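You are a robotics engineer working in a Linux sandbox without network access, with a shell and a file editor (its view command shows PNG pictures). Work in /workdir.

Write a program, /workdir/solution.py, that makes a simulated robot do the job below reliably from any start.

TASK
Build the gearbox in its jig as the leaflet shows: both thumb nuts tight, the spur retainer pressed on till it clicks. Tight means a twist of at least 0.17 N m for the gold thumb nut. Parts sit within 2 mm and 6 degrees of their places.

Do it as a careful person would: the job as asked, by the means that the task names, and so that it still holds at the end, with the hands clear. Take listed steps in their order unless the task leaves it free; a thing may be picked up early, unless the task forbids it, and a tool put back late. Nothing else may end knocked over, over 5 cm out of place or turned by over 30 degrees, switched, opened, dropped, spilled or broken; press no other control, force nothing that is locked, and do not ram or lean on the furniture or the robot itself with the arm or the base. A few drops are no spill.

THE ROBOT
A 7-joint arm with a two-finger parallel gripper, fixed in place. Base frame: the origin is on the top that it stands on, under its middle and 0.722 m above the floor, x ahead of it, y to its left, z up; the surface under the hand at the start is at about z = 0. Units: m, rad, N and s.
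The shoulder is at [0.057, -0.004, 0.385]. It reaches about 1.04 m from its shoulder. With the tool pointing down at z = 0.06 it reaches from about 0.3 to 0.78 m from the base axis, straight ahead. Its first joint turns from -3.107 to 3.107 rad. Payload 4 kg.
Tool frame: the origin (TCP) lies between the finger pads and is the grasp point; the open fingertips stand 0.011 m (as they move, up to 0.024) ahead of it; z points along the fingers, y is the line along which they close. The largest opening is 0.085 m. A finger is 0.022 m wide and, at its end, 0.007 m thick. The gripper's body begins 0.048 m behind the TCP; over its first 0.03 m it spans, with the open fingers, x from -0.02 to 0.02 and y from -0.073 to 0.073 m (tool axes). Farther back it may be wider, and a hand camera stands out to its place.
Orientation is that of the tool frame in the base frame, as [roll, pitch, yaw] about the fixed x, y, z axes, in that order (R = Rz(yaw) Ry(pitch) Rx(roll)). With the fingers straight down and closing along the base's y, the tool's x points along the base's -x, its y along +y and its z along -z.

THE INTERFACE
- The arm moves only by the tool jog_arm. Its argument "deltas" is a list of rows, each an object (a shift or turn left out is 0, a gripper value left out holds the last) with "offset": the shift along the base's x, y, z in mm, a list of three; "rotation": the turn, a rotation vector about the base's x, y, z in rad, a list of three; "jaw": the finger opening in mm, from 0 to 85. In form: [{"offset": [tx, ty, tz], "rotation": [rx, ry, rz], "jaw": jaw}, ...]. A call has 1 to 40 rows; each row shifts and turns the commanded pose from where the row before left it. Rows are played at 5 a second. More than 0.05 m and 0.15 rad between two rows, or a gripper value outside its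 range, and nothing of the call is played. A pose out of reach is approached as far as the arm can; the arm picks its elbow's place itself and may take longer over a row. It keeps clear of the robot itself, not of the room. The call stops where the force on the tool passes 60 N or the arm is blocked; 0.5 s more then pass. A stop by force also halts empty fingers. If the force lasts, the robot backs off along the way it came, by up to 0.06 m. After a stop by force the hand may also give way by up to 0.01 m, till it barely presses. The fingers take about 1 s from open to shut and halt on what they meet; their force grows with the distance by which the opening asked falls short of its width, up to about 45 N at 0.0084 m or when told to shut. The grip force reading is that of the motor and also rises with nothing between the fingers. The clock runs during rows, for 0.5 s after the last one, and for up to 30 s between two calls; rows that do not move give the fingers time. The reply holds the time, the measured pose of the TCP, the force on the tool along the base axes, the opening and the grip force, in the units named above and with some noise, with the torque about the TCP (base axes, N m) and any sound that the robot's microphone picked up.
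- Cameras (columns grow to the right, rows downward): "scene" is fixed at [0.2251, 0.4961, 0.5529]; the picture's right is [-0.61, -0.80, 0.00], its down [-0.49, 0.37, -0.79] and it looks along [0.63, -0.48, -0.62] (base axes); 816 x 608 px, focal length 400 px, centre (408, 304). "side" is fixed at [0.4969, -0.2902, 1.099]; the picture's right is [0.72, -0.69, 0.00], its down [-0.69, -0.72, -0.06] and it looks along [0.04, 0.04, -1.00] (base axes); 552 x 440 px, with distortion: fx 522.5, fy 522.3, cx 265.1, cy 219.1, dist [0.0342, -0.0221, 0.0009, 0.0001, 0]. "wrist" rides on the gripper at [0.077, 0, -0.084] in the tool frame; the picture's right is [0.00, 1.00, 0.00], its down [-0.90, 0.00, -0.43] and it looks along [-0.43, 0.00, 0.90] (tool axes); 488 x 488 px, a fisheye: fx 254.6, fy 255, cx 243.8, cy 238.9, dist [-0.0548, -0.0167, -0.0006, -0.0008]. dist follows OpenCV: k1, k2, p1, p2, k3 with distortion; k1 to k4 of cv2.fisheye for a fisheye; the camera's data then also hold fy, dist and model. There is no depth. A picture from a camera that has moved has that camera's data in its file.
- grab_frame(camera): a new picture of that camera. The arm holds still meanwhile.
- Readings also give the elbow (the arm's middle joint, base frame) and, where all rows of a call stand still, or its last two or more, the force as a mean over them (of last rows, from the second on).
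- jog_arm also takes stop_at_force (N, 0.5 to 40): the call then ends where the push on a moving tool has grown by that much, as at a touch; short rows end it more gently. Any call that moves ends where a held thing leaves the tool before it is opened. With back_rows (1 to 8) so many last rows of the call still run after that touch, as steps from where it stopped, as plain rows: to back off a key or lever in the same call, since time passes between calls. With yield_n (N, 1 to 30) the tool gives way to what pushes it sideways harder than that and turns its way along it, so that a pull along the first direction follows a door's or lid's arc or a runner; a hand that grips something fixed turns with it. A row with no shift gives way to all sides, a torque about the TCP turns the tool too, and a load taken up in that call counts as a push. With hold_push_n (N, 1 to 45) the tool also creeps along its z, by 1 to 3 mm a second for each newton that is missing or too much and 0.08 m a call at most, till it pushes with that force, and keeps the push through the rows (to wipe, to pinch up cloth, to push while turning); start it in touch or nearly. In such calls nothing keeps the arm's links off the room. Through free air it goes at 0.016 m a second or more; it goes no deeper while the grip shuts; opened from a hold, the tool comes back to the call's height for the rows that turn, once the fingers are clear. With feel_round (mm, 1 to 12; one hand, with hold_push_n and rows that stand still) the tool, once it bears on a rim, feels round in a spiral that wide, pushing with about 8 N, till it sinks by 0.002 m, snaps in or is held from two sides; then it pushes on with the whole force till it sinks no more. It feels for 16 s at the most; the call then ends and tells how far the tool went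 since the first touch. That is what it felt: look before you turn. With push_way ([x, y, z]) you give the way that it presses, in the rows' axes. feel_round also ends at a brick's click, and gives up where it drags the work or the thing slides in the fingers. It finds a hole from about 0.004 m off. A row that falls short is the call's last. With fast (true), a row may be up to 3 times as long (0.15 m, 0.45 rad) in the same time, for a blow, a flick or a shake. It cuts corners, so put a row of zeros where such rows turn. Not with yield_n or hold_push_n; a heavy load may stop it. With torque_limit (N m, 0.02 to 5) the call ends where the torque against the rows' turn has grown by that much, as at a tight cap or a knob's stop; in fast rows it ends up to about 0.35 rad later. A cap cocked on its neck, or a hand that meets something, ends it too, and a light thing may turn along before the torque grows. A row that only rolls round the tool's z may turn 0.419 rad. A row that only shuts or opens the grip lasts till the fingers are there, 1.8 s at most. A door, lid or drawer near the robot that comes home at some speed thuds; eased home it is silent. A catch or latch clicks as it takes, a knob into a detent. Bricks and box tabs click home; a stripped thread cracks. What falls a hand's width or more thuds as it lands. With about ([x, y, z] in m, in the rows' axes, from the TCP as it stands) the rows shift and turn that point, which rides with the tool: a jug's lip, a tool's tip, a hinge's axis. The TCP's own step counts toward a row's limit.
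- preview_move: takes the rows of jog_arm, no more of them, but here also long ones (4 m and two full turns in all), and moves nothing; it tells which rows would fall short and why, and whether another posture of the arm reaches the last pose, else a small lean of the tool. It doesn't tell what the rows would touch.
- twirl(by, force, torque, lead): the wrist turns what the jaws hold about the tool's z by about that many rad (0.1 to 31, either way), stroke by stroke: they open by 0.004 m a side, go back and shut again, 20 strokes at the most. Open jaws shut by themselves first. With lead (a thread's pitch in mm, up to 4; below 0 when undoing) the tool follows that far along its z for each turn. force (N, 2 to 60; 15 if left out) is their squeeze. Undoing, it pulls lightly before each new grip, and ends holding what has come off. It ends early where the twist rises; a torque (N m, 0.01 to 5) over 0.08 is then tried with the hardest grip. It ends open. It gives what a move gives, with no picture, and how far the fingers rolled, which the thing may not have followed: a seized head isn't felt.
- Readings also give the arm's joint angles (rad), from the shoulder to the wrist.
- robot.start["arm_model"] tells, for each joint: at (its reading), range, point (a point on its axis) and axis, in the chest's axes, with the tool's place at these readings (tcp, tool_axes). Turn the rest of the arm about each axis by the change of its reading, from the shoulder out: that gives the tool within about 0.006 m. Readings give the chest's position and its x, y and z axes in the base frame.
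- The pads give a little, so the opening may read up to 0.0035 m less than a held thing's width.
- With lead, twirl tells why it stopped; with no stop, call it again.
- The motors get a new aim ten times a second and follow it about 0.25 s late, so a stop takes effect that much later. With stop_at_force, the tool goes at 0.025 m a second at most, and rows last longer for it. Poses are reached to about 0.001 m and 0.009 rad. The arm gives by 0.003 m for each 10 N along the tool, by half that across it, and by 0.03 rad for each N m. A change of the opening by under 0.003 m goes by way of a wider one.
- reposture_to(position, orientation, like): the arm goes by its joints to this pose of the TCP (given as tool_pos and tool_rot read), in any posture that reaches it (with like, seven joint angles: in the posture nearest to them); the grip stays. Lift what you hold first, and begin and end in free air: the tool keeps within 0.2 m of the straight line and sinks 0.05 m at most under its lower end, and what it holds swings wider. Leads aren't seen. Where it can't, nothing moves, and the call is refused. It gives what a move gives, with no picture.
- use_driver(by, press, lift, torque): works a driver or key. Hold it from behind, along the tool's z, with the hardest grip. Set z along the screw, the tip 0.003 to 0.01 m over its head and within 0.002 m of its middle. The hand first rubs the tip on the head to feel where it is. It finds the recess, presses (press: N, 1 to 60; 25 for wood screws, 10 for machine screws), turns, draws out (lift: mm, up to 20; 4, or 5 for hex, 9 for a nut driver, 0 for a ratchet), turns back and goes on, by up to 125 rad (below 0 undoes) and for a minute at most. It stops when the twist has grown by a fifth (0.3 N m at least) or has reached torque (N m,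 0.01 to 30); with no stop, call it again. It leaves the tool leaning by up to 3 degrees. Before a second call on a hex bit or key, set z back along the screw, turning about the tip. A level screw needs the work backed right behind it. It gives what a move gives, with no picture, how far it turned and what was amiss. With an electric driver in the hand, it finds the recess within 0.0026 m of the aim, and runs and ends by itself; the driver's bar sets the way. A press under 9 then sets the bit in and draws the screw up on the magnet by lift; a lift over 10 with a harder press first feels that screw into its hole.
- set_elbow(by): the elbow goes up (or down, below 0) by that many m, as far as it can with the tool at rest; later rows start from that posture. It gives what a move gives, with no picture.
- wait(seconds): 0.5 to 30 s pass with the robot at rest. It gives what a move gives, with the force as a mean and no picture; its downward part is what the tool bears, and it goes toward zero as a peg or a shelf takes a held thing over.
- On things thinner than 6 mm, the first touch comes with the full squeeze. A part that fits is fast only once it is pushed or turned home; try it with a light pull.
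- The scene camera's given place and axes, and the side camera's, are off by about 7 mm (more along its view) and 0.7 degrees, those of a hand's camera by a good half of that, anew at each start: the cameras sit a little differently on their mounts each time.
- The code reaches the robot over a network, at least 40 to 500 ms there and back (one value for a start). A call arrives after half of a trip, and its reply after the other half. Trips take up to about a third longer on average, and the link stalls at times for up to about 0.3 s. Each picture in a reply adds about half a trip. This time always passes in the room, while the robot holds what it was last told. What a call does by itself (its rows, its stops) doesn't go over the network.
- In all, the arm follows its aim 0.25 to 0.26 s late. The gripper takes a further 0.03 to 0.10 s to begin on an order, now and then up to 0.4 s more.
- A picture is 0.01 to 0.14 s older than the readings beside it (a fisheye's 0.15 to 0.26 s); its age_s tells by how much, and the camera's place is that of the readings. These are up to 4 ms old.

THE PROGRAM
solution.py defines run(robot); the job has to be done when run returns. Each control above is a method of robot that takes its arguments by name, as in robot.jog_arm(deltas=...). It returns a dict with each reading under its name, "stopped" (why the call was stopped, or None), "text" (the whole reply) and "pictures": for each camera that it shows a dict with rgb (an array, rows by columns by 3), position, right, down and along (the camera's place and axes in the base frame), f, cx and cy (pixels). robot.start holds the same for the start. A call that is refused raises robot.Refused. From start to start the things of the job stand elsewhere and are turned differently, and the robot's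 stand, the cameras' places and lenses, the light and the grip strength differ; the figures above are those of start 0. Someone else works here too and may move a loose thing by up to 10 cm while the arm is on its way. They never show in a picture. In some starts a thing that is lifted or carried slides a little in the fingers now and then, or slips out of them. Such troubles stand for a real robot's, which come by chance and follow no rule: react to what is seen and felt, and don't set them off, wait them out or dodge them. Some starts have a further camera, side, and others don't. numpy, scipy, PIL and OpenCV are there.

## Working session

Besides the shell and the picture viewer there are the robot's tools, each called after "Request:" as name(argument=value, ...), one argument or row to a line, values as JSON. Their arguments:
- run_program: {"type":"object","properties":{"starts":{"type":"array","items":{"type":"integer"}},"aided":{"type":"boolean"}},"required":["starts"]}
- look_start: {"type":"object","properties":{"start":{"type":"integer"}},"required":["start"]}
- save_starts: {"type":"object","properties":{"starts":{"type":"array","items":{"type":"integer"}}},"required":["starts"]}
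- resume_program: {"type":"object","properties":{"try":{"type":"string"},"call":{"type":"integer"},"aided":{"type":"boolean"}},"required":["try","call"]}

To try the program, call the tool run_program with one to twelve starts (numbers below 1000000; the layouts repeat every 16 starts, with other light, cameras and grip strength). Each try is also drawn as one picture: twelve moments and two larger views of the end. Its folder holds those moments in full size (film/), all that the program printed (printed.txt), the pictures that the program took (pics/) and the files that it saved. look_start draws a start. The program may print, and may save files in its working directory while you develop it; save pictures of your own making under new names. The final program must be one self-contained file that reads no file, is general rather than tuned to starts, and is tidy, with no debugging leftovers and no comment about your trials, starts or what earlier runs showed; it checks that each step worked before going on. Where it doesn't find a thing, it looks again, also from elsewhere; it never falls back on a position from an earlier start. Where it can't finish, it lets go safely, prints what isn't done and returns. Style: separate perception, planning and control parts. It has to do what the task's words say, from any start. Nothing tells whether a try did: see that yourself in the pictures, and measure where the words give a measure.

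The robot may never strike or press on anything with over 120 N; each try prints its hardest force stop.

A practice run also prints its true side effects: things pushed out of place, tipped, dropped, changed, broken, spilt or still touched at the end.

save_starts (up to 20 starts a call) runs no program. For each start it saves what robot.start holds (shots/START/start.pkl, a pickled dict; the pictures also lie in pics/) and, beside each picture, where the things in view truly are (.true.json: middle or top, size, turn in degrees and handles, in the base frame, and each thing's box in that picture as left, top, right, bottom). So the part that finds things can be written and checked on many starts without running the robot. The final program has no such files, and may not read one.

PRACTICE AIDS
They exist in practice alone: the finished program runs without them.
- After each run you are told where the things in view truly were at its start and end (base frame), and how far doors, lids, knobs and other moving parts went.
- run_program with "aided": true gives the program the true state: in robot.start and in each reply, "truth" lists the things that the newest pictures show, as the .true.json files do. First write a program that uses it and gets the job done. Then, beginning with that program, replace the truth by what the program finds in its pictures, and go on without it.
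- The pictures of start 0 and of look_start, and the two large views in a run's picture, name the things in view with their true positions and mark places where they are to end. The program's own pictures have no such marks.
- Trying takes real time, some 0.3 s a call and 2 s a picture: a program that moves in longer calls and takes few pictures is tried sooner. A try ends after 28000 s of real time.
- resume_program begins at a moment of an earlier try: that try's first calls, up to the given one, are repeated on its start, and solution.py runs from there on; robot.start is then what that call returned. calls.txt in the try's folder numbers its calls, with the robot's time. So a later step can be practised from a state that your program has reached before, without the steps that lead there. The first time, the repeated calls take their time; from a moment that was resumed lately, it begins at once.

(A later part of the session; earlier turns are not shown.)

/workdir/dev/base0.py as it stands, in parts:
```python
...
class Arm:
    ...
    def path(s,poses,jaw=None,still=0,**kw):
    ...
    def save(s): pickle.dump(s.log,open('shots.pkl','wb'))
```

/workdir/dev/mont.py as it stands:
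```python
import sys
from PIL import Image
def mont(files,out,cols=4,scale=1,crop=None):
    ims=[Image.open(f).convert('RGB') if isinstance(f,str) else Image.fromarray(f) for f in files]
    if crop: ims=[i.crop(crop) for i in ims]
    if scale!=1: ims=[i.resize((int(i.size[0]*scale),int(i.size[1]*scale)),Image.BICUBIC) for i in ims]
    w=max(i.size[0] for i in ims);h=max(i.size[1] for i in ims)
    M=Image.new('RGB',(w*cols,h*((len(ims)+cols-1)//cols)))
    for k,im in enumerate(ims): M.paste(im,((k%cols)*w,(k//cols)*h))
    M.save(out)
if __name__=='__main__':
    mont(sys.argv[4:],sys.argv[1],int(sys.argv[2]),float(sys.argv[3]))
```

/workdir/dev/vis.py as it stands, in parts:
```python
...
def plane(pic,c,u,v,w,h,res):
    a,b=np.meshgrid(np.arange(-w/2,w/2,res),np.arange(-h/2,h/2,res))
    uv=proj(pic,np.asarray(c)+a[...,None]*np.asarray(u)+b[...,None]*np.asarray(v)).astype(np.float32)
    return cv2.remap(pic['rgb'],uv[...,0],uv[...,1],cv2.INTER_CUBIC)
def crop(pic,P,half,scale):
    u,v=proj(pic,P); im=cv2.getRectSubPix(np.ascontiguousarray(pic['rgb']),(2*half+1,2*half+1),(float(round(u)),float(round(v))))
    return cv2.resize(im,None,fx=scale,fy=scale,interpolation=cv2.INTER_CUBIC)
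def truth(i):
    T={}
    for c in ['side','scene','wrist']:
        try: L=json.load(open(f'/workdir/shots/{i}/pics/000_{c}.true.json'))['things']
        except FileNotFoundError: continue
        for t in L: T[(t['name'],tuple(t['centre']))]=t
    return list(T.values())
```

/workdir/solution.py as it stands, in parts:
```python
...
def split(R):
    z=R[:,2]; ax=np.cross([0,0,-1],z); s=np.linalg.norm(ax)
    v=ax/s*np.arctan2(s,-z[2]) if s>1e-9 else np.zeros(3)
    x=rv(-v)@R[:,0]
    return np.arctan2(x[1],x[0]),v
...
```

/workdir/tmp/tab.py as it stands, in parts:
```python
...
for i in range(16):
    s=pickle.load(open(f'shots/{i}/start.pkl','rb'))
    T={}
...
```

View /workdir/tmp/m.png

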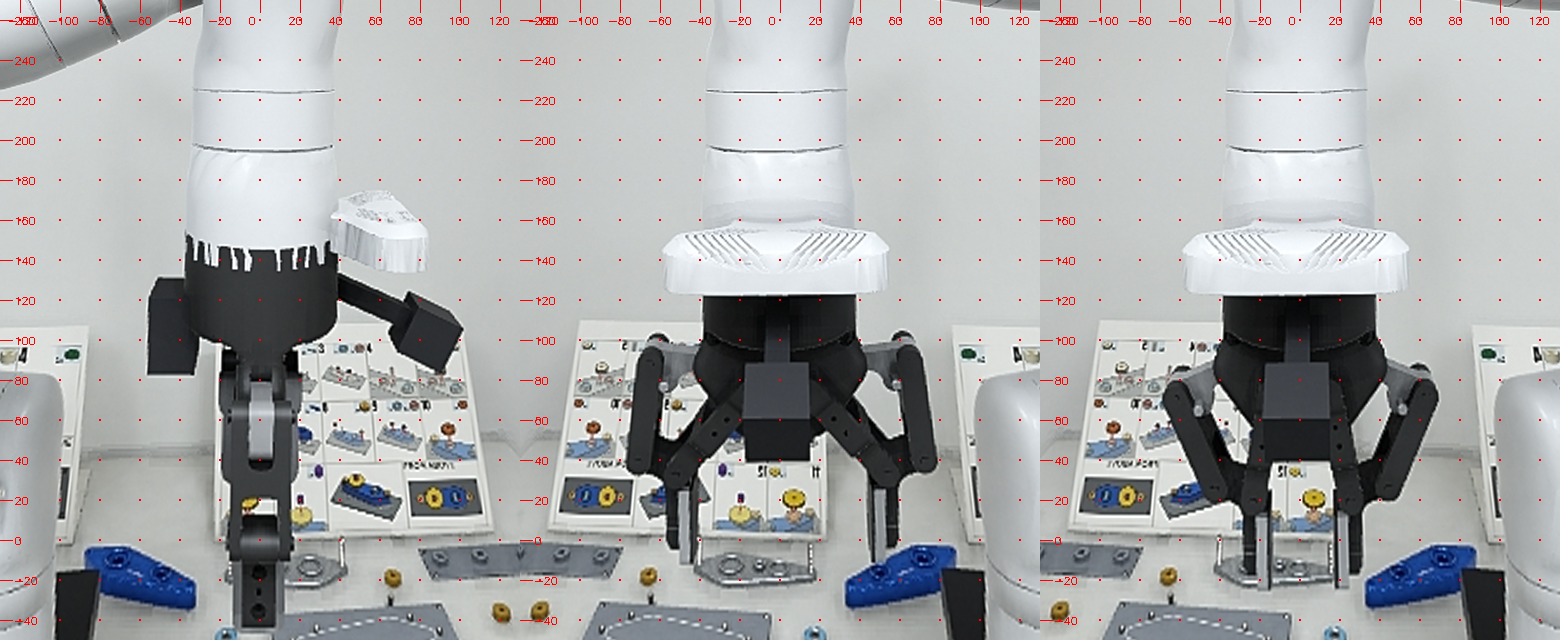

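```bash
cd /workdir
python3 - <<'E'
import sys; sys.path.insert(0,'dev')
from vis import *
L=pickle.load(open('runs/006_start8/shots.pkl','rb'))
def grid(im,w,h,res):
    im=im.copy()
    for x in range(-int(w/2),int(w/2)+1,10):
        c=int(round((x+w/2)/res)); cv2.putText(im,str(x),(c-10,10),0,.35,(255,0,0))
        for y in range(-int(h/2),int(h/2)+1,10):
            r=int(round((-y+h/2)/res)); im[r:r+1,max(0,c-2):c+3]=(255,0,0); im[max(0,r-2):r+3,c:c+1]=(255,0,0)
    return im
mont([grid(plane(L[0],[.445,.205,.012],[1,0,0],[0,-1,0],.24,.12,.0002),240,120,.2)],'tmp/m.png',1)
E
```

```text
(no output)
```

View /workdir/tmp/m.png

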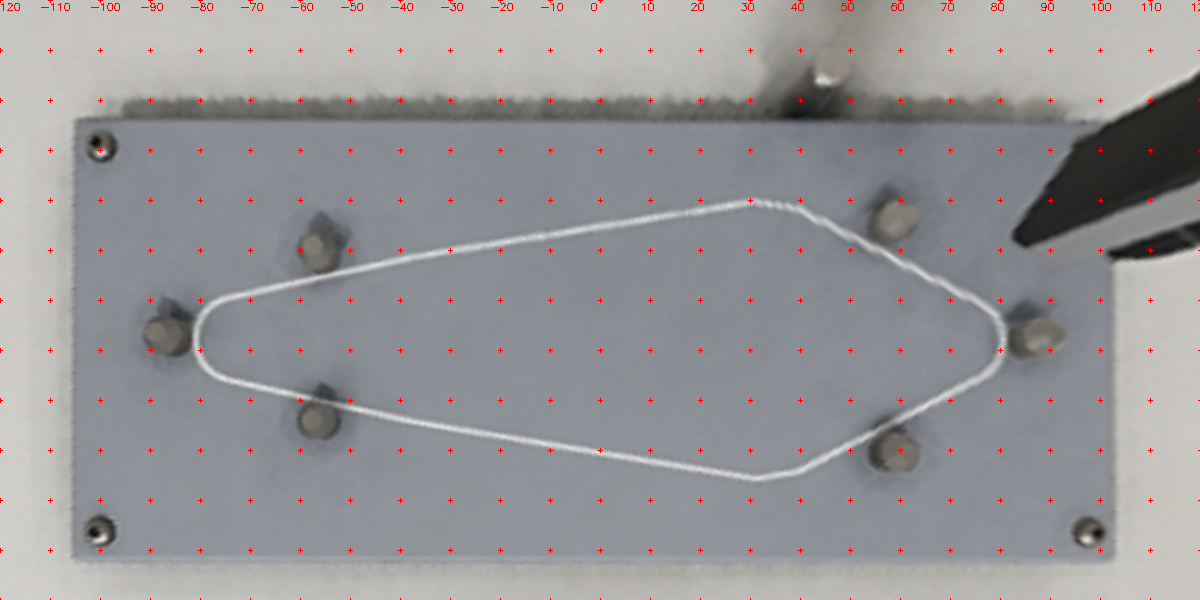

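```bash
cd /workdir; cat > dev/ba.py <<'E'
import sys; sys.path.insert(0,'/workdir/dev')
from vis import *
from scipy.spatial.transform import Rotation as Rot
from scipy.optimize import least_squares
from scipy import ndimage as ni
def rays(pic,uv):
    x=(uv[...,0]-pic['cx'])/pic['f']; y=(uv[...,1]-pic['cy'])/pic['fy']; td=np.hypot(x,y)+1e-12; t=td.copy(); k=pic['dist']
    for _ in range(8): t2=t*t; t=td/(1+t2*(k[0]+t2*(k[1]+t2*(k[2]+t2*k[3]))))
    s=np.sin(t)/td
    return (x*s)[...,None]*pic['right']+(y*s)[...,None]*pic['down']+np.cos(t)[...,None]*pic['along']
def onz(pic,uv,z):
    d=rays(pic,uv); return pic['position']+d*((z-pic['position'][2])/d[...,2])[...,None]
Cn=np.array([[0,1,0],[-.9026,0,-.4305],[-.4305,0,.9026]]).T
def corr(pic,x,src='cam'):
    p=dict(pic)
    if src=='cam': C=Rot.from_matrix(np.c_[p['right'],p['down'],p['along']]).as_matrix(); o=p['position']
    else: C=p['R']@Cn; o=p['p']+p['R']@[.077,0,-.084]
    p['position']=o+C@Cn.T@x[:3]/1000; C=C@Rot.from_rotvec(x[3:6]/1000).as_matrix()
    p['right'],p['down'],p['along']=C.T
    p['f']=p['f']*(1+x[6]/1000); p['fy']=p['fy']*(1+x[6]/1000); p['cx']=p['cx']+x[7]; p['cy']=p['cy']+x[8]; p['dist']=p['dist']+[x[9]/1000,0,0,0]
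    return p
def ridges(pic):
    g=pic['rgb'].astype(float).mean(2); s=1.0
    D=lambda a,b: ni.gaussian_filter(g,s,order=(b,a))
    gx,gy,xx,xy,yy=D(1,0),D(0,1),D(2,0),D(1,1),D(0,2)
    lam=(xx+yy)/2-np.sqrt(((xx-yy)/2)**2+xy**2); th=.5*np.arctan2(2*xy,xx-yy)+np.pi/2
    nx,ny=np.cos(th),np.sin(th); t=-(gx*nx+gy*ny)/(lam-1e-9)
    m=(lam<-9)&(abs(t*nx)<=.5)&(abs(t*ny)<=.5); v,u=np.nonzero(m)
    return np.c_[u+(t*nx)[m],v+(t*ny)[m]]
def sd(Q,V):
    A=V; B=np.roll(V,-1,0); E=B-A; d=Q[:,None]-A; t=np.clip((d*E).sum(2)/(E*E).sum(1),0,1); r=d-t[...,None]*E
    n=np.linalg.norm(r,axis=2); k=n.argmin(1); i=np.arange(len(Q))
    return n[i,k]*np.sign(r[i,k,0]*E[k,1]-r[i,k,1]*E[k,0])
if __name__=='__main__':
    L=[p for r in ('004','006') for p in pickle.load(open(f'runs/{r}_start8/shots.pkl','rb')) if p['tag']=='jig']
    H=np.array([[80.7,1.8],[79.4,4.8],[76.6,7.6],[58,17],[39.5,26.2],[31,27.6],[-5,22],[-41,16],[-58,12.2],[-74.5,8.3],[-78.2,6.2],[-80.4,2.3]])
    def poly(o):
        V=np.r_[H,H[::-1]*[1,-1]]; T=np.roll(V,-1,0)-np.roll(V,1,0); N=np.c_[T[:,1],-T[:,0]]; N/=np.linalg.norm(N,axis=1)[:,None]
        V=V+N*np.r_[o[1:],o[1:][::-1]][:,None]; return V*(1+o[0]/100)
    R=[ridges(p) for p in L]
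    def loc(p,uv,x,src):
        Q=(onz(corr(p,x,src),uv,.012)[:,:2]-[.445,.207])*1000-x[10:12]; c,s=np.cos(x[12]/1000),np.sin(x[12]/1000)
        return Q@np.array([[c,-s],[s,c]])
    for src in ('cam','read'):
      for w in (100,.01):
        x=np.zeros(14+len(H))
        for gate in (6,3,1.5,.8,.8):
            S=[uv[abs(sd(loc(p,uv,x,src),poly(x[13:])))<gate][::3] for p,uv in zip(L,R)]
            f=lambda x: np.concatenate([sd(loc(p,uv,x,src),poly(x[13:])) for p,uv in zip(L,S)]+[x[6:10]*w,x[14:]*.3])
            x=least_squares(f,x,loss='soft_l1',f_scale=gate/3,max_nfev=12).x
        print(src,'he',x[:6].round(2),'intr',x[6:10].round(2),'jig',x[10:14].round(2),[(len(uv),round(float(np.median(abs(sd(loc(p,uv,x,src),poly(x[13:]))))),2)) for p,uv in zip(L,S)])
        np.save(f'tmp/cal8_{src}_{w}.npy',x)
    print(poly(x[13:])[:len(H)].round(2).tolist())
E
time python3 dev/ba.py
```

```text
cam he [ 5.81  3.26 -6.21 -4.11 -3.64  7.48] intr [-0.  0.  0.  0.] jig [  0.27  -9.67 -35.37  12.72] [(103, 0.09), (98, 0.12), (107, 0.05), (72, 0.23), (118, 0.16), (71, 0.12), (105, 0.05), (72, 0.1), (73, 0.11), (52, 0.12)]
cam he [  6.42   2.72  -7.41 -12.22   1.97  -1.43] intr [-3.04  0.04  1.73 13.13] jig [ -3.88 -11.48   1.51   5.05] [(207, 0.05), (198, 0.07), (199, 0.1), (139, 0.1), (202, 0.11), (132, 0.21), (195, 0.1), (133, 0.12), (134, 0.11), (93, 0.16)]
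read he [ 6.05  1.27 -6.98 -4.36 10.37 -5.16] intr [-0.  0.  0. -0.] jig [ -3.89 -11.73   8.42   6.29] [(204, 0.08), (195, 0.06), (196, 0.08), (137, 0.12), (199, 0.09), (133, 0.11), (192, 0.08), (135, 0.1), (136, 0.11), (96, 0.14)]
read he [  3.15   2.82 -10.42 -67.66 -24.19  35.33] intr [75.65 -3.74 26.63 55.89] jig [ -3.59 -10.81 -37.62  -3.28] [(199, 0.08), (189, 0.13), (194, 0.07), (134, 0.15), (197, 0.11), (111, 0.17), (182, 0.22), (134, 0.13), (134, 0.17), (89, 0.15)]
[[77.16, 1.56], [76.24, 4.25], [73.88, 6.98], [56.08, 16.39], [38.4, 25.83], [29.93, 27.3], [-4.9, 21.67], [-39.7, 15.7], [-56.04, 11.56], [-72.08, 8.09], [-75.93, 6.28], [-76.62, 1.93]]
real	0m28.632s
user	0m40.496s
sys	0m0.162s
```

```bash
cd /workdir; cat > dev/ba2.py <<'E'
from ba import *
L=[p for r in ('004','006') for p in pickle.load(open(f'runs/{r}_start8/shots.pkl','rb')) if p['tag']=='jig']
H=np.array([[80.7,1.8],[79.4,4.8],[76.6,7.6],[58,17],[39.5,26.2],[31,27.6],[-5,22],[-41,16],[-58,12.2],[-74.5,8.3],[-78.2,6.2],[-80.4,2.3]])*1.063
def poly(o):
    V=np.r_[H,H[::-1]*[1,-1]]; T=np.roll(V,-1,0)-np.roll(V,1,0); N=np.c_[T[:,1],-T[:,0]]; N/=np.linalg.norm(N,axis=1)[:,None]
    V=V+N*np.r_[o[1:],o[1:][::-1]][:,None]; return V*(1+o[0]/100)
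R=[ridges(p) for p in L]
def loc(p,uv,x,src):
    Q=(onz(corr(p,x,src),uv,.012)[:,:2]-[.445,.207])*1000-x[10:12]; c,s=np.cos(x[12]/1000),np.sin(x[12]/1000)
    return Q@np.array([[c,-s],[s,c]])
x0=np.load('tmp/cal8_read_100.npy'); x0[13]=0
S=[uv[abs(sd(loc(p,uv,x0,'read'),poly(x0[13:])))<.8][::3] for p,uv in zip(L,R)]
for src in ('cam','read'):
  for w in (100,.01):
    f=lambda x: np.concatenate([sd(loc(p,uv,x,src),poly(x[13:])) for p,uv in zip(L,S)]+[x[6:10]*w,x[14:]*.3])
    x=least_squares(f,x0,method='lm').x
    x=least_squares(f,x,loss='soft_l1',f_scale=.15,max_nfev=30,x_scale='jac').x
    print(src,'he',x[:6].round(2),'intr',x[6:10].round(2),'jig',x[10:14].round(2),[round(float(np.median(abs(sd(loc(p,uv,x,src),poly(x[13:]))))),2) for p,uv in zip(L,S)])
    out=[]
    for p,uv in zip(L,S):
        Q=loc(p,uv,x,src)
        out.append(least_squares(lambda y: sd(Q*(1+y[3]/1000)+y[:2]+y[2]/1000*np.c_[-Q[:,1],Q[:,0]],poly(x[13:])),np.zeros(4),loss='soft_l1',f_scale=.15).x)
    print(np.array(out).T.round(2))
    np.save(f'tmp/cal8b_{src}_{w}.npy',x)
    if w==100: print(poly(x[13:])[:len(H)].round(2).tolist())
E
time python3 dev/ba2.py
```

```text
cam he [ 6.41  2.62 -7.51 -4.92  2.21  0.01] intr [-0.  0. -0.  0.] jig [ -3.92 -11.48  -0.03  -1.07] [0.06, 0.07, 0.11, 0.12, 0.14, 0.25, 0.09, 0.14, 0.13, 0.17]
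[[-0.03 -0.2   0.18 -0.2  -0.22  0.17 -0.04  0.26  0.18  0.41]
 [-0.02  0.02 -0.05  0.14 -0.12  0.23 -0.06  0.02  0.03  0.04]
 [-0.06  1.06  0.63 -0.45  0.37  0.11 -1.11 -0.99 -1.   -1.21]
 [ 0.65  0.53  2.83  0.06 -2.63  0.24 -1.02  0.18 -0.38  0.89]]
[[84.7, 1.86], [83.64, 5.15], [80.49, 7.86], [60.93, 17.75], [41.66, 27.85], [32.56, 29.45], [-5.28, 23.25], [-43.14, 16.94], [-60.96, 12.69], [-78.43, 9.0], [-83.03, 7.3], [-85.71, 2.72]]
cam he [ 6.62  2.74 -7.26 -9.84  1.66  0.5 ] intr [-7.1   0.04  0.59  9.97] jig [ -4.23 -11.52  -0.47   0.38] [0.05, 0.06, 0.11, 0.11, 0.1, 0.23, 0.11, 0.12, 0.11, 0.15]
[[-0.02 -0.05 -0.08 -0.25 -0.06  0.21 -0.07  0.19  0.1   0.36]
 [-0.01  0.03 -0.05  0.14 -0.09  0.2  -0.06  0.01  0.02  0.01]
 [-0.06  0.78  0.82 -0.52  0.3   0.32 -0.96 -0.68 -0.78 -0.8 ]
 [ 1.05  0.44  3.27  0.3  -2.28  0.19 -1.83 -0.54 -1.03  0.44]]
read he [ 6.05  2.06 -7.   -4.58  2.43 11.95] intr [-0.  0.  0. -0.] jig [ -3.51 -11.67 -10.37  -1.35] [0.08, 0.06, 0.06, 0.11, 0.08, 0.09, 0.07, 0.11, 0.13, 0.14]
[[-0.02 -0.01 -0.08  0.4   0.02  0.05  0.05 -0.05  0.   -0.15]
 [-0.05  0.01  0.05 -0.14  0.09 -0.08 -0.    0.02 -0.03 -0.02]
 [-0.29  1.2  -0.6  -0.2  -0.1  -0.02  0.94 -0.82 -1.04 -0.6 ]
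 [ 0.41  0.34  0.58 -0.64 -1.57 -1.07  1.18 -0.48  0.41  0.15]]
[[84.42, 1.85], [83.35, 5.1], [80.26, 7.85], [60.76, 17.71], [41.54, 27.77], [32.47, 29.4], [-5.27, 23.21], [-43.02, 16.9], [-60.79, 12.65], [-78.21, 8.98], [-82.79, 7.27], [-85.64, 2.75]]
read he [ 6.07  2.04 -6.86 -5.06  4.25 11.25] intr [-1.6   0.39 -0.04 -0.78] jig [ -3.54 -11.68  -9.51  -1.17] [0.07, 0.05, 0.07, 0.11, 0.09, 0.09, 0.07, 0.11, 0.12, 0.14]
[[-0.02 -0.   -0.09  0.38  0.02  0.03  0.05 -0.05  0.   -0.14]
 [-0.05  0.01  0.05 -0.13  0.1  -0.09 -0.    0.02 -0.03 -0.02]
 [-0.18  1.04 -0.75 -0.11 -0.13 -0.1   0.98 -0.75 -0.98 -0.56]
 [ 0.42  0.41  0.59 -0.69 -1.58 -1.11  1.11 -0.53  0.38  0.03]]
real	0m11.977s
user	0m14.727s
sys	0m0.111s
```

```bash
cd /workdir
cat > tmp/g.py <<'E'
import sys; sys.path.insert(0,'dev')
from ba import *
x=np.load('tmp/cal8b_read_100.npy')
L=[corr(p,x,'read') for r in ('004','006') for p in pickle.load(open(f'runs/{r}_start8/shots.pkl','rb')) if p.get('model')=='fisheye']
def grid(im,w,h,res):
    im=im.copy()
    for x in range(-int(w/2),int(w/2)+1,10):
        c=int(round((x+w/2)/res)); cv2.putText(im,str(x),(c-10,10),0,.35,(255,0,0))
        for y in range(-int(h/2),int(h/2)+1,10):
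            r=int(round((-y+h/2)/res)); im[r:r+1,max(0,c-2):c+3]=(255,0,0); im[max(0,r-2):r+3,c:c+1]=(255,0,0)
    return im
if __name__=='__main__':
    C=[p for p in L if p['tag']=='case']; V=[p for p in L if p['tag']=='cover']
    a=np.radians(151)
    f=lambda p,z: plane(p,[.361,.323,z],[1,0,0],[0,-1,0],.2,.08,.0002)
    g=lambda p,z: plane(p,[.159,.318,z],[np.cos(a),np.sin(a),0],[np.sin(a),-np.cos(a),0],.2,.08,.0002)
    av=lambda l: np.mean(l,0).astype(np.uint8)
    C=C[:2]+C[3:]
    ims=[f(C[4],.010),av([f(p,.010) for p in C]),av([f(p,.014) for p in C]),av([f(p,.017) for p in C]),av([f(p,.051) for p in C]),g(V[0],.027),av([g(p,.027) for p in V]),av([g(p,.031) for p in V])]
    ims[5:]=[np.clip(i*1.6,0,255).astype(np.uint8) for i in ims[5:]]
    mont([grid(i,200,80,.2) for i in ims],'tmp/m.png',2)
E
python3 tmp/g.py
```

```text
(no output)
```

View /workdir/tmp/m.png

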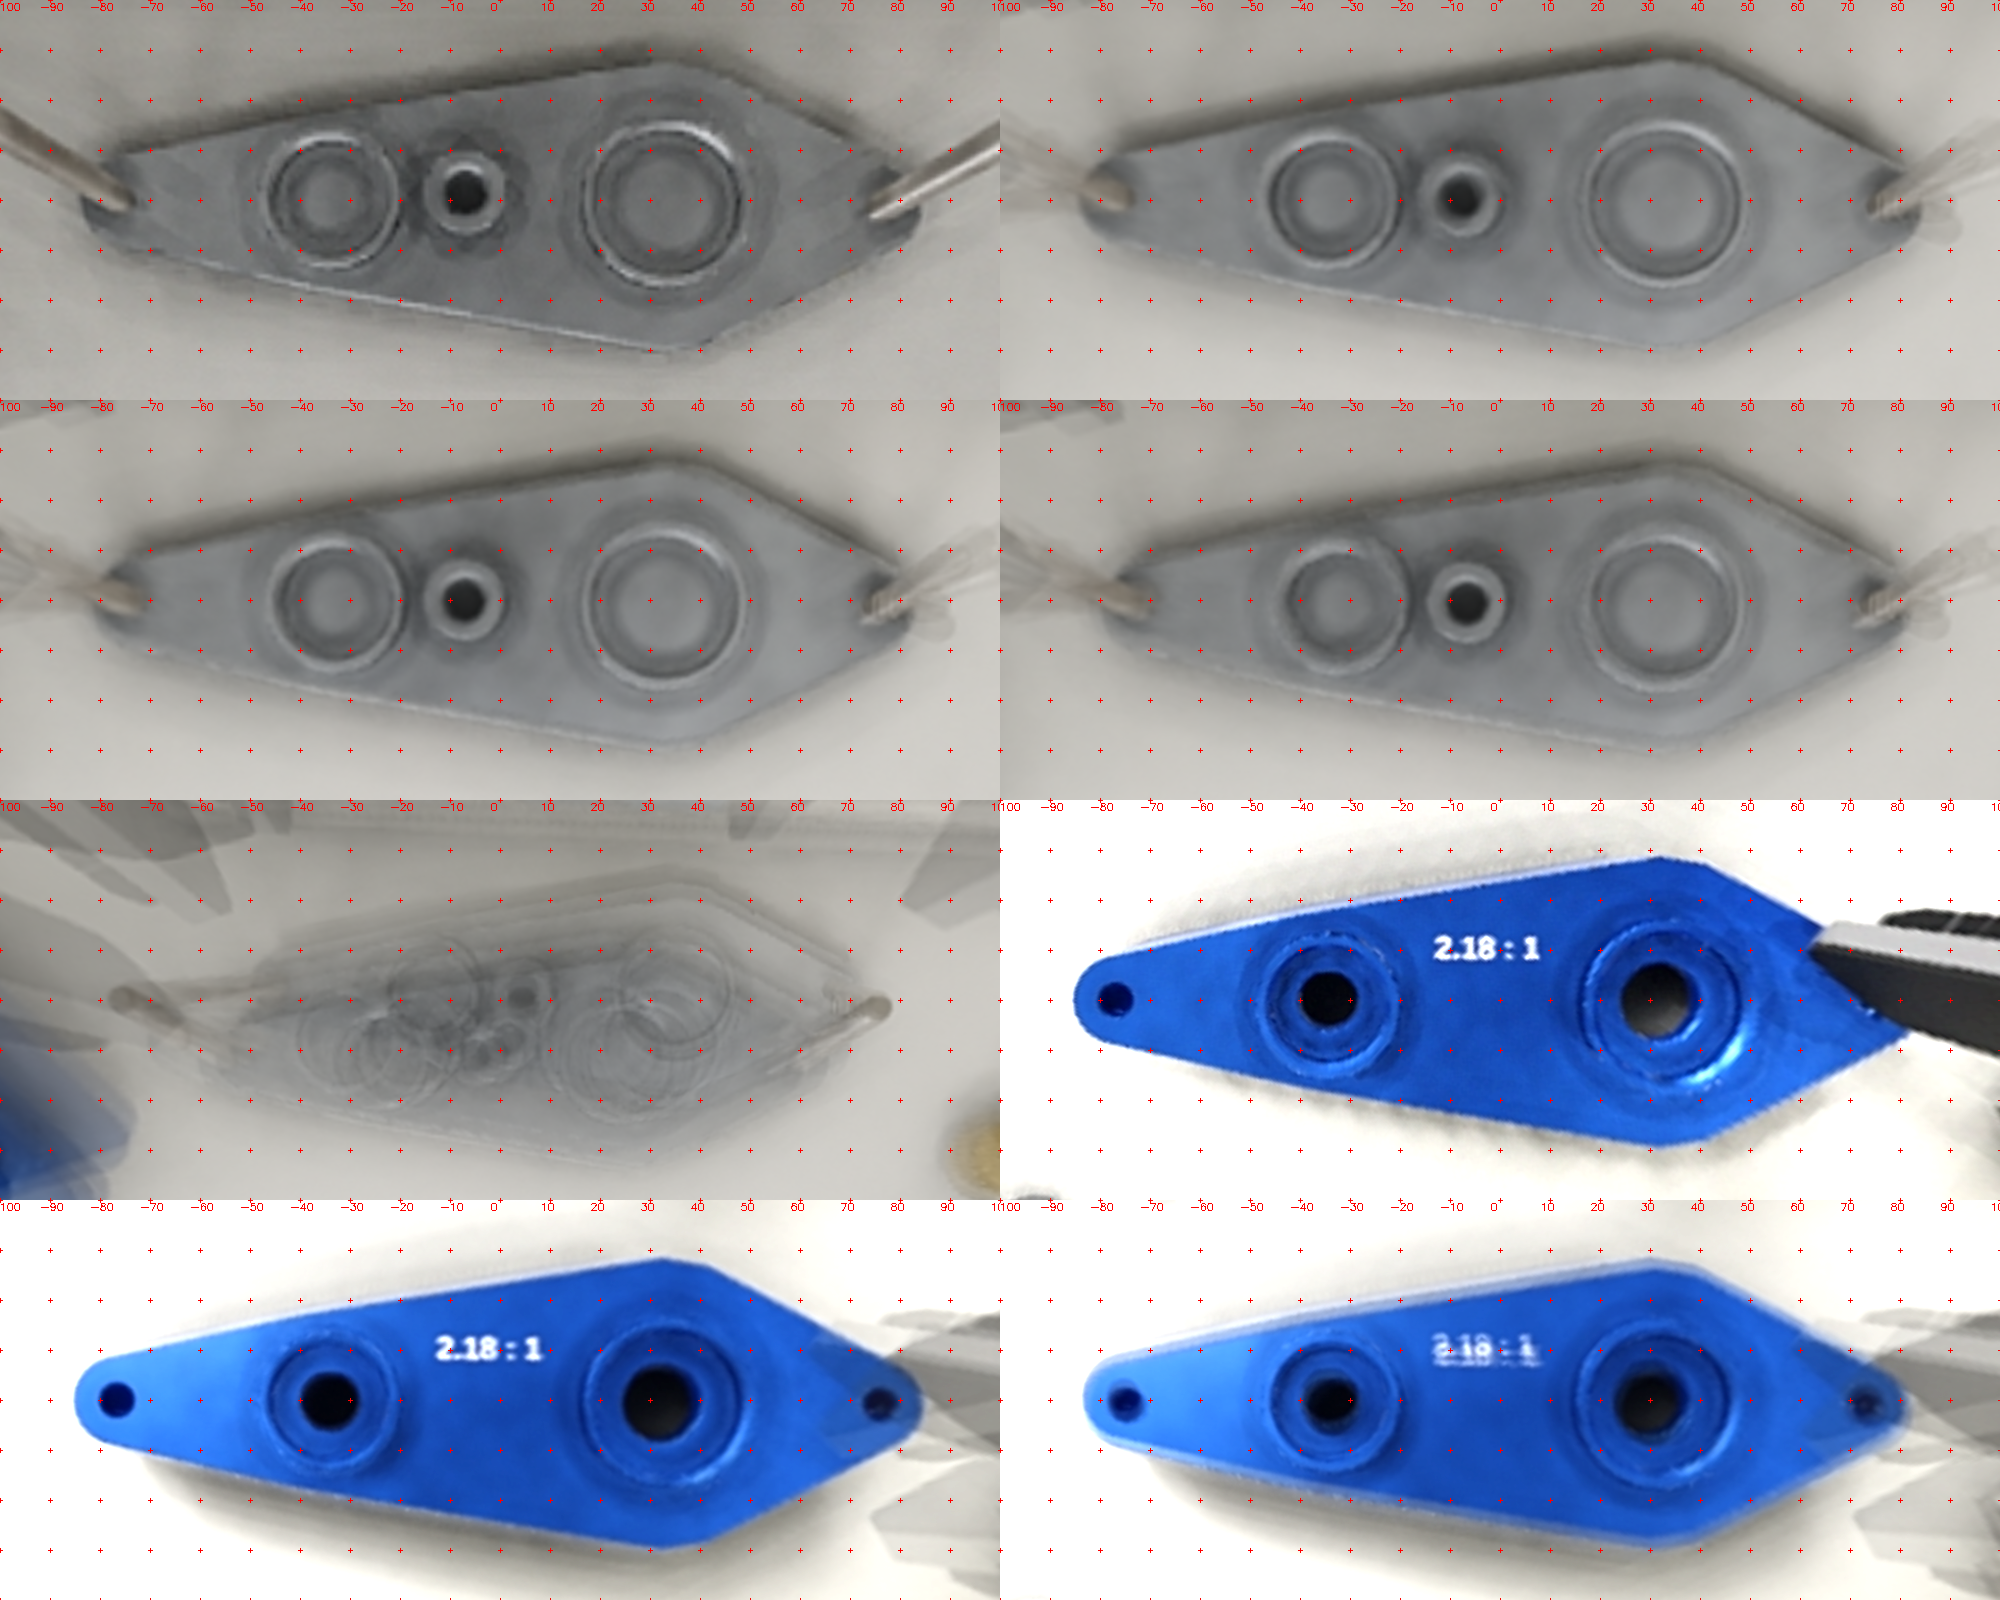

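```bash
cd /workdir
python3 - <<'E'
import sys; sys.path.insert(0,'dev')
from vis import *
ims=[]
for i,c,z in ((10,'side',.1),(13,'side',.1),(25,'scene',.1),(9,'side',0.)):
    p=pickle.load(open(f'shots/{i}/start.pkl','rb'))['pictures'][c]
    im=plane(p,[.1,0,z],[1,0,0],[0,-1,0],.6,.6,.00125).copy()
    for x in range(-200,401,50):
        cv2.putText(im,str(x),(int((x+200)/1.25)-10,10),0,.35,(255,0,0))
        for y in range(-300,301,50): cv2.circle(im,(int((x+200)/1.25),int((300-y)/1.25)),1 if x or y else 4,(255,0,0))
    ims.append(im)
for i in (9,25,13,29):
    p=pickle.load(open(f'shots/{i}/start.pkl','rb'))['pictures']['scene']; ims.append(crop(p,[.15,0,.05],119,2))
mont(ims,'tmp/m.png',4)
for i in (9,10,13): print([(t['name'],t['centre'][:2]) for t in truth(i) if np.hypot(*t['centre'][:2])<.34])
E
```

```text
[('large blue bearing', [0.163, 0.197]), ('idler pin', [0.221, 0.181]), ('top shaft', [0.329, -0.019]), ('differential gear', [0.299, 0.087]), ('idler gear', [0.133, 0.13]), ('slipper plate', [0.225, 0.061]), ('yellow spur gear', [0.251, -0.065]), ('gold thumb nut', [0.176, -0.028])]
[('small red bearing', [0.282, 0.113]), ('differential gear', [0.211, -0.189]), ('idler gear', [0.258, -0.017]), ('yellow spur gear', [0.179, -0.255]), ('gold thumb nut', [0.273, -0.12])]
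[('idler pin', [0.305, 0.102]), ('top shaft', [0.197, 0.22]), ('differential gear', [0.211, 0.046]), ('idler gear', [0.254, -0.052]), ('slipper plate', [0.1, 0.295]), ('yellow spur gear', [0.328, 0.025]), ('gold thumb nut', [0.197, -0.076])]
```

View /workdir/tmp/m.png

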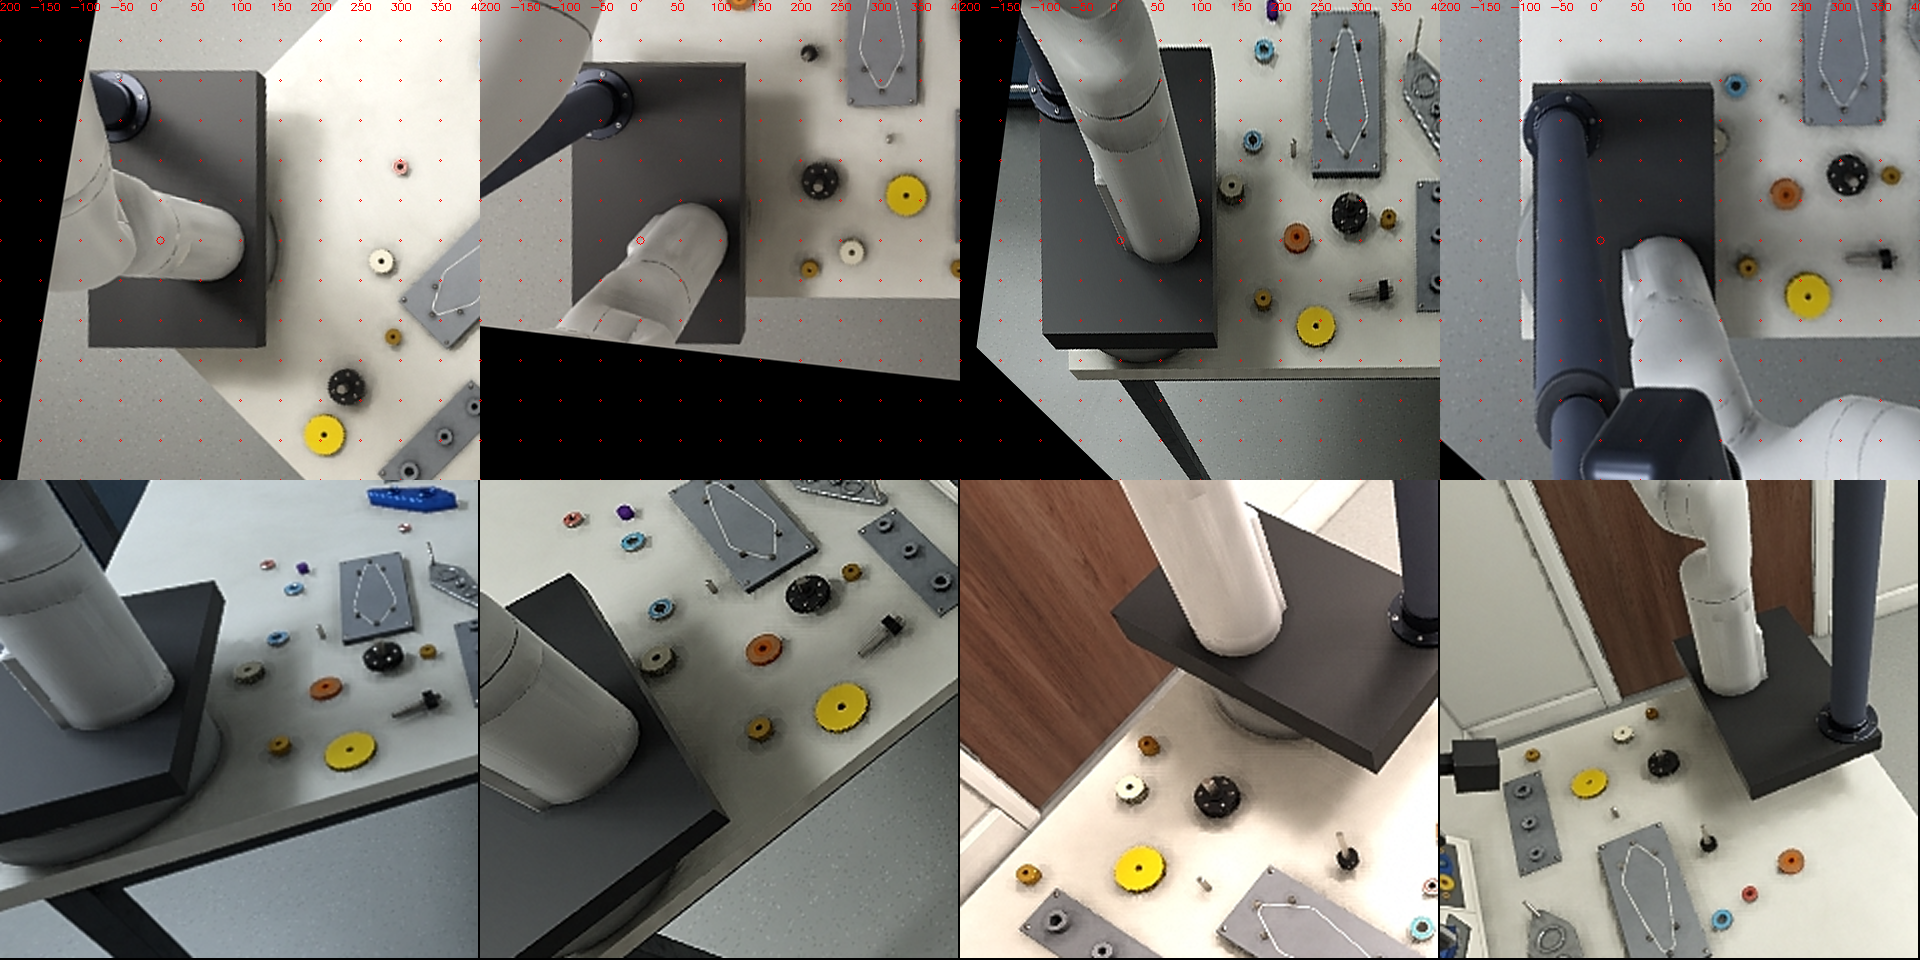

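```bash
cd /workdir
mkdir -p src; cat > dev/base1.py <<'E'
import numpy as np, pickle
from scipy.spatial.transform import Rotation
np.set_printoptions(precision=3,suppress=True,linewidth=200)
UP=np.array([0,0,1.])
def wrap(a): return (a+np.pi)%(2*np.pi)-np.pi
def rot(v): return Rotation.from_rotvec(v).as_matrix()
def rotvec(R): return Rotation.from_matrix(R).as_rotvec()
def attitude(heading,lean=0.): return rot([0,0,heading])@np.diag([1.,-1,-1])@rot([0,lean,0])
class Kin:
    def __init__(s,start):
        m=start['arm_model']; o=np.array(start['chest position'])*1000
        s.at=np.array(m['at']); s.lim=np.array(m['range']); s.pt=np.array(m['point'])*1000+o; s.ax=np.array(m['axis']); s.tcp=np.array(m['tcp'])*1000+o; s.R=np.array(m['tool_axes']).T
    def fk(s,q):
        R=np.eye(3); t=np.zeros(3); P=[];A=[]
        for r,p,a in zip(rot(s.ax*(q-s.at)[:,None]),s.pt,s.ax):
            P.append(R@p+t); A.append(R@a); t=t+R@(p-r@p); R=R@r
        return R@s.tcp+t,R@s.R,np.array(P),np.array(A)
    def ik(s,p,R):
        w=p-310*R[:,2]-[60,0,385]; az=np.arctan2(w[1],w[0]); d=np.linalg.norm(w); a,b=421,314.5
        c=(d*d-a*a-b*b)/(2*a*b)
        if abs(c)>1: return None
        q4=np.arccos(c); q2=np.arccos(w[2]/d)-np.arctan2(b*np.sin(q4),a+b*c)
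        M=(rot([0,0,az])@rot([0,q2+q4,0])).T@R
        q5=np.arctan(M[1,2]/(M[0,2]+1e-12)); M2=rot([0,0,-q5])@M; q6=np.arctan2(M2[0,2],M2[2,2]); M3=rot([0,-q6,0])@M2
        return np.array([az,q2,0,q4,-q5,q6,-wrap(np.arctan2(M3[1,0],M3[0,0])-np.pi)])
class Arm:
    def __init__(s,robot):
        s.r=robot; s.log=[]; s.kin=Kin(robot.start); s.take(robot.start); s.sync()
    def sync(s): s.p,s.R=s.mp,s.mR
    def take(s,r):
        s.last=r
        s.mp=np.array(r['tool_pos'])*1000; s.mR=Rotation.from_euler('xyz',r['tool_rot']).as_matrix(); s.q=np.array(r['joint angles'])
        s.F=np.array(r.get('mean force',r['force']))
        std=('t:','tool_','force:','torque:','opening','grip_f','joint','elbow','chest','mean force')
        s.extra=[l for l in r['text'].split('\n') if not l.startswith(std) and 'changed by as much' not in l]
        if s.extra: print('  >>',r['t'],s.extra)
        return r
    def show(s,tag='',ref=0):
        r=s.last
        print(tag,'t',r['t'],'p',np.round(s.mp-ref,1),'e',np.round(s.mp-s.p,1),np.round(rotvec(s.mR@s.R.T)*1000),'F',s.F.round(1),'T',r['torque'],'open %.1f'%(r['opening']*1000),r['grip_force'])
    def line(s,p=None,R=None,step=30,rstep=.12,jaw=None,still=0,**kw):
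        p=s.p if p is None else np.array(p,float); R=s.R if R is None else R
        w=rotvec(R@s.R.T); d=p-s.p
        n=int(max(1,np.ceil(np.linalg.norm(d)/step),np.ceil(np.linalg.norm(w)/rstep))); n=min(n,40-still)
        rows=[{'offset':(d/n).tolist(),'rotation':(w/n).tolist()} for _ in range(n)]+[{}]*still
        if jaw is not None: rows[0]['jaw']=jaw
        s.take(s.r.jog_arm(deltas=rows,**kw)); s.p,s.R=p,R
        if s.last['stopped'] or np.linalg.norm(s.mp-p)>20: s.sync()
        return s.last
    def travel(s,p,R):
        p=np.array(p,float); q=s.kin.ik(p,R)
        s.take(s.r.reposture_to(position=(p/1000).tolist(),orientation=Rotation.from_matrix(R).as_euler('xyz').tolist(),like=q.tolist())); s.p,s.R=p,R
        if abs(q-s.q).max()>.1: print('posture',q,s.q)
    def exact(s,p,R,tol=.15,n=4):
        for i in range(n):
            e=np.array(p)-s.mp; w=rotvec(R@s.mR.T)
            if abs(e).max()<=tol and abs(w).max()<.003: break
            s.line(s.p+e,rot(w)@s.R,still=1)
        return i
    def jaw(s,mm,still=1): return s.take(s.r.jog_arm(deltas=[{'jaw':mm}]+[{}]*still))
    def wait(s,t=.5): return s.take(s.r.wait(seconds=t))
    def shot(s,tag,cam='wrist'):
        r=s.r.grab_frame(camera=cam); pic=dict(r['pictures'][cam]); pic.update(tag=tag,p=s.mp/1000,R=s.mR,q=s.q,truth=r.get('truth'),opening=s.last['opening'])
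        s.log.append(pic); return pic
    def save(s): pickle.dump(s.log,open('shots.pkl','wb'))
E
cat dev/base1.py > solution.py; cat >> solution.py <<'E'
def run(robot):
    a=Arm(robot)
    R=attitude(-1.57); p=np.array([550,100,60.])
    q=a.kin.ik(p,R); print(q,a.kin.fk(q)[:2])
    a.travel([400,150,300],attitude(0)); a.show('tr'); print(a.q)
    a.travel(p+[0,0,60],R); a.show('tr'); print(a.q)
    a.line(p,still=1); a.show(); print(a.q)
    for d in [[.3,0,0]]*4+[[-.3,0,0]]*4+[[0,.3,0]]*3+[[0,0,-3]]*4+[[0,0,3]]*2:
        a.line(a.p+d,still=1); print(d,(a.mp-a.p).round(1),np.round(rotvec(a.mR@a.R.T)*1000))
    for j in (85,70,60,50,40,30,20,10):
        a.jaw(j); a.line([550,100,28]); a.line([550,100,5],step=2,stop_at_force=3); print(j,a.last['opening'],a.mp[2],a.last['t']); a.line([550,100,30])
    a.line([550,100,80]); print(a.q)
    a.line(R=attitude(1.),rstep=.41); print(a.q)
    for yaw,h,dx,dy in ((-2.2,70,40,0),(-1.3,100,10,50),(-.4,80,60,-50),(.4,70,40,40),(1.3,70,0,0),(2.2,110,70,-30),(3,70,40,30),(1.5,200,40,0)):
        R=attitude(yaw); q=np.array([441,195,h])-R[:,0]*dx-R[:,1]*dy
        a.travel(q,R); a.show(); a.wait(); a.shot('jig')
    a.save()
E
```

```text
(no output)
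```

Request:
run_program(
  starts=[8],
  aided=true,
)

```text
start 8: the program ran to its end; ended at 120 s after 78 calls; force stops 0; side effects: none; picture: runs/007_start8/film.png
truly, at the start (base frame, m): gearbox case middle [0.361, 0.323, 0.026], turned 0.0 degrees; small red bearing middle [0.406, 0.045, 0.004], turned 154.0 degrees; large blue bearing middle [0.239, 0.094, 0.004], turned 164.0 degrees; small red bearing middle [0.336, -0.027, 0.004], turned -112.0 degrees; large blue bearing middle [0.272, 0.218, 0.004], turned -109.0 degrees; idler pin middle [0.486, 0.248, 0.011], turned -78.0 degrees; top shaft middle [0.753, 0.124, 0.031], turned 57.0 degrees; differential gear middle [0.675, 0.033, 0.021], turned -62.0 degrees; idler gear middle [0.463, 0.058, 0.006], turned -72.0 degrees; gearbox cover middle [0.159, 0.318, 0.016], turned 151.0 degrees; slipper plate middle [0.773, 0.407, 0.004], turned 6.0 degrees; yellow spur gear middle [0.691, 0.2, 0.004], turned -38.0 degrees; gold thumb nut middle [0.503, 0.296, 0.006], turned -171.0 degrees; gold thumb nut middle [0.624, 0.225, 0.006], turned 72.0 degrees; spur retainer middle [0.398, 0.097, 0.007], turned -73.0 degrees; gearbox leaflet middle [0.478, 0.483, 0.133], turned -2.0 degrees
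truly, at the end (base frame, m): gearbox case middle [0.361, 0.323, 0.026], turned 0.0 degrees; small red bearing middle [0.406, 0.045, 0.004], turned 154.0 degrees; large blue bearing middle [0.239, 0.094, 0.004], turned 164.0 degrees; small red bearing middle [0.336, -0.027, 0.004], turned -112.0 degrees; large blue bearing middle [0.272, 0.218, 0.004], turned -109.0 degrees; idler pin middle [0.486, 0.248, 0.011], turned -78.0 degrees; top shaft middle [0.753, 0.124, 0.031], turned 57.0 degrees; differential gear middle [0.675, 0.033, 0.021], turned -62.0 degrees; idler gear middle [0.463, 0.058, 0.006], turned -72.0 degrees; gearbox cover middle [0.159, 0.318, 0.016], turned 151.0 degrees; slipper plate middle [0.773, 0.407, 0.004], turned 6.0 degrees; yellow spur gear middle [0.691, 0.2, 0.004], turned -38.0 degrees; gold thumb nut middle [0.503, 0.296, 0.006], turned -171.0 degrees; gold thumb nut middle [0.624, 0.225, 0.006], turned 72.0 degrees; spur retainer middle [0.398, 0.097, 0.007], turned -73.0 degrees; gearbox leaflet middle [0.478, 0.483, 0.133], turned -2.0 degrees
[-1.   , -0.001, -0.   ],
       [ 0.   ,  0.   , -1.   ]]))
tr t 7.3 p [399.8 150.1 299.9] e [-0.2  0.1 -0.1] [ 4. -0. -2.] F [0.6 0.2 0.2] T [0.01, 0.0, -0.01] open 85.3 0.0
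[ 0.442  0.272  0.038  1.909 -0.016  0.958 -0.396]
tr t 11.9 p [549.8  99.6 119.3] e [-0.2 -0.4 -0.7] [4. 2. 3.] F [ 0.2 -0.4 -0.4] T [0.01, -0.01, -0.01] open 85.3 0.1
[ 0.215  0.808  0.03   1.662 -0.04   0.672 -1.731]
 t 13.2 p [549.2 101.   58.8] e [-0.8  1.  -1.2] [4. 2. 5.] F [-0.2 -0.5 -0.9] T [0.01, 0.0, -0.02] open 85.3 0.1
[ 0.218  0.927  0.031  1.67  -0.054  0.546 -1.719]
[0.3, 0, 0] [-1.   1.  -0.9] [ 4. -1.  5.]
[0.3, 0, 0] [-0.3  0.8  0.4] [ 4. -1.  3.]
[0.3, 0, 0] [-0.7  0.8  0.4] [ 4. -1.  3.]
[0.3, 0, 0] [ 0.  -0.1  0.2] [ 4. -1.  3.]
[-0.3, 0, 0] [ 0.4 -0.1  0.2] [ 4. -1.  3.]
[-0.3, 0, 0] [-0.4  0.   0.1] [ 4. -1.  5.]
[-0.3, 0, 0] [-0.1  0.   0. ] [ 4. -1.  3.]
[-0.3, 0, 0] [0.2 0.  0. ] [ 4. -1.  3.]
[0, 0.3, 0] [-0.2  0.   0. ] [ 4. -1.  3.]
[0, 0.3, 0] [-0.1  0.8  0. ] [ 4. -1.  5.]
[0, 0.3, 0] [-0.1  0.5  0. ] [ 4. -1.  5.]
[0, 0, -3] [0.5 0.7 0.2] [ 4. -1.  3.]
[0, 0, -3] [0.2 0.5 0.4] [ 4. -1.  5.]
[0, 0, -3] [ 0.   0.8 -0.1] [ 4. -1.  3.]
[0, 0, -3] [ 0.4 -0.2 -0.1] [ 4. -1.  3.]
[0, 0, 3] [ 0.  -0.3  0.3] [ 4. -1.  3.]
[0, 0, 3] [-0.1 -0.3  0.2] [ 4. -1.  3.]
85 0.0853 10.9 36.4
70 0.0705 16.2 42.1
60 0.0603 18.9 47.1
50 0.0505 20.8 51.9
40 0.0406 22.4 56.6
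30 0.0306 23.5 61.1
20 0.0202 24.2 65.7
10 0.0106 24.400000000000002 70.2
[ 0.23   0.881  0.056  1.677 -0.084  0.581 -1.693]
[-0.201  1.023 -0.682  1.648  0.857  0.796  0.12 ]
 t 83.6 p [464.  227.5  69.8] e [-0.5  0.2 -0.2] [-0. -0.  4.] F [-0.5  0.2 -0.1] T [0.03, -0.03, -0.01] open 10.6 0.0
 t 88.5 p [486.9 217.9 100. ] e [ 0.4 -0.1  0. ] [ 2.  2. -4.] F [-0.4 -0.2  0.1] T [-0.05, 0.02, 0.0] open 10.6 0.1
 t 93.2 p [365.6 172.   80.1] e [-0.7 -0.3  0.1] [-1. -2. -2.] F [-0.7  0.3  0.2] T [-0.03, 0.01, 0.01] open 10.6 0.1
 t 97.5 p [389.1 216.2  69.7] e [ 0.5 -0.1 -0.3] [-4.  0. -4.] F [ 0.2 -0.4  0.9] T [-0.01, 0.0, 0.01] open 10.6 0.2
 t 102.6 p [441.1 195.4  69.6] e [ 0.1  0.4 -0.4] [-0. -1. -3.] F [ 0.1 -0.2 -0.1] T [-0.04, 0.01, -0.01] open 10.6 0.1
 t 108.0 p [506.4 155.8 109.8] e [-0.  -0.3 -0.2] [ 3. -5. -3.] F [-0.2 -0.4 -0.3] T [0.01, 0.01, 0.01] open 10.6 0.0
 t 112.2 p [475.6 159.4  69.5] e [-0.8 -0.3 -0.5] [-2. -2.  2.] F [-0.5  0.6  0. ] T [0.02, -0.02, 0.0] open 10.6 0.0
 t 118.6 p [438.1 154.6 200.4] e [-0.1 -0.5  0.4] [ 0.  4. -1.] F [-0.4 -0.2  0.7] T [0.0, 0.01, -0.01] open 10.6 0.0
```

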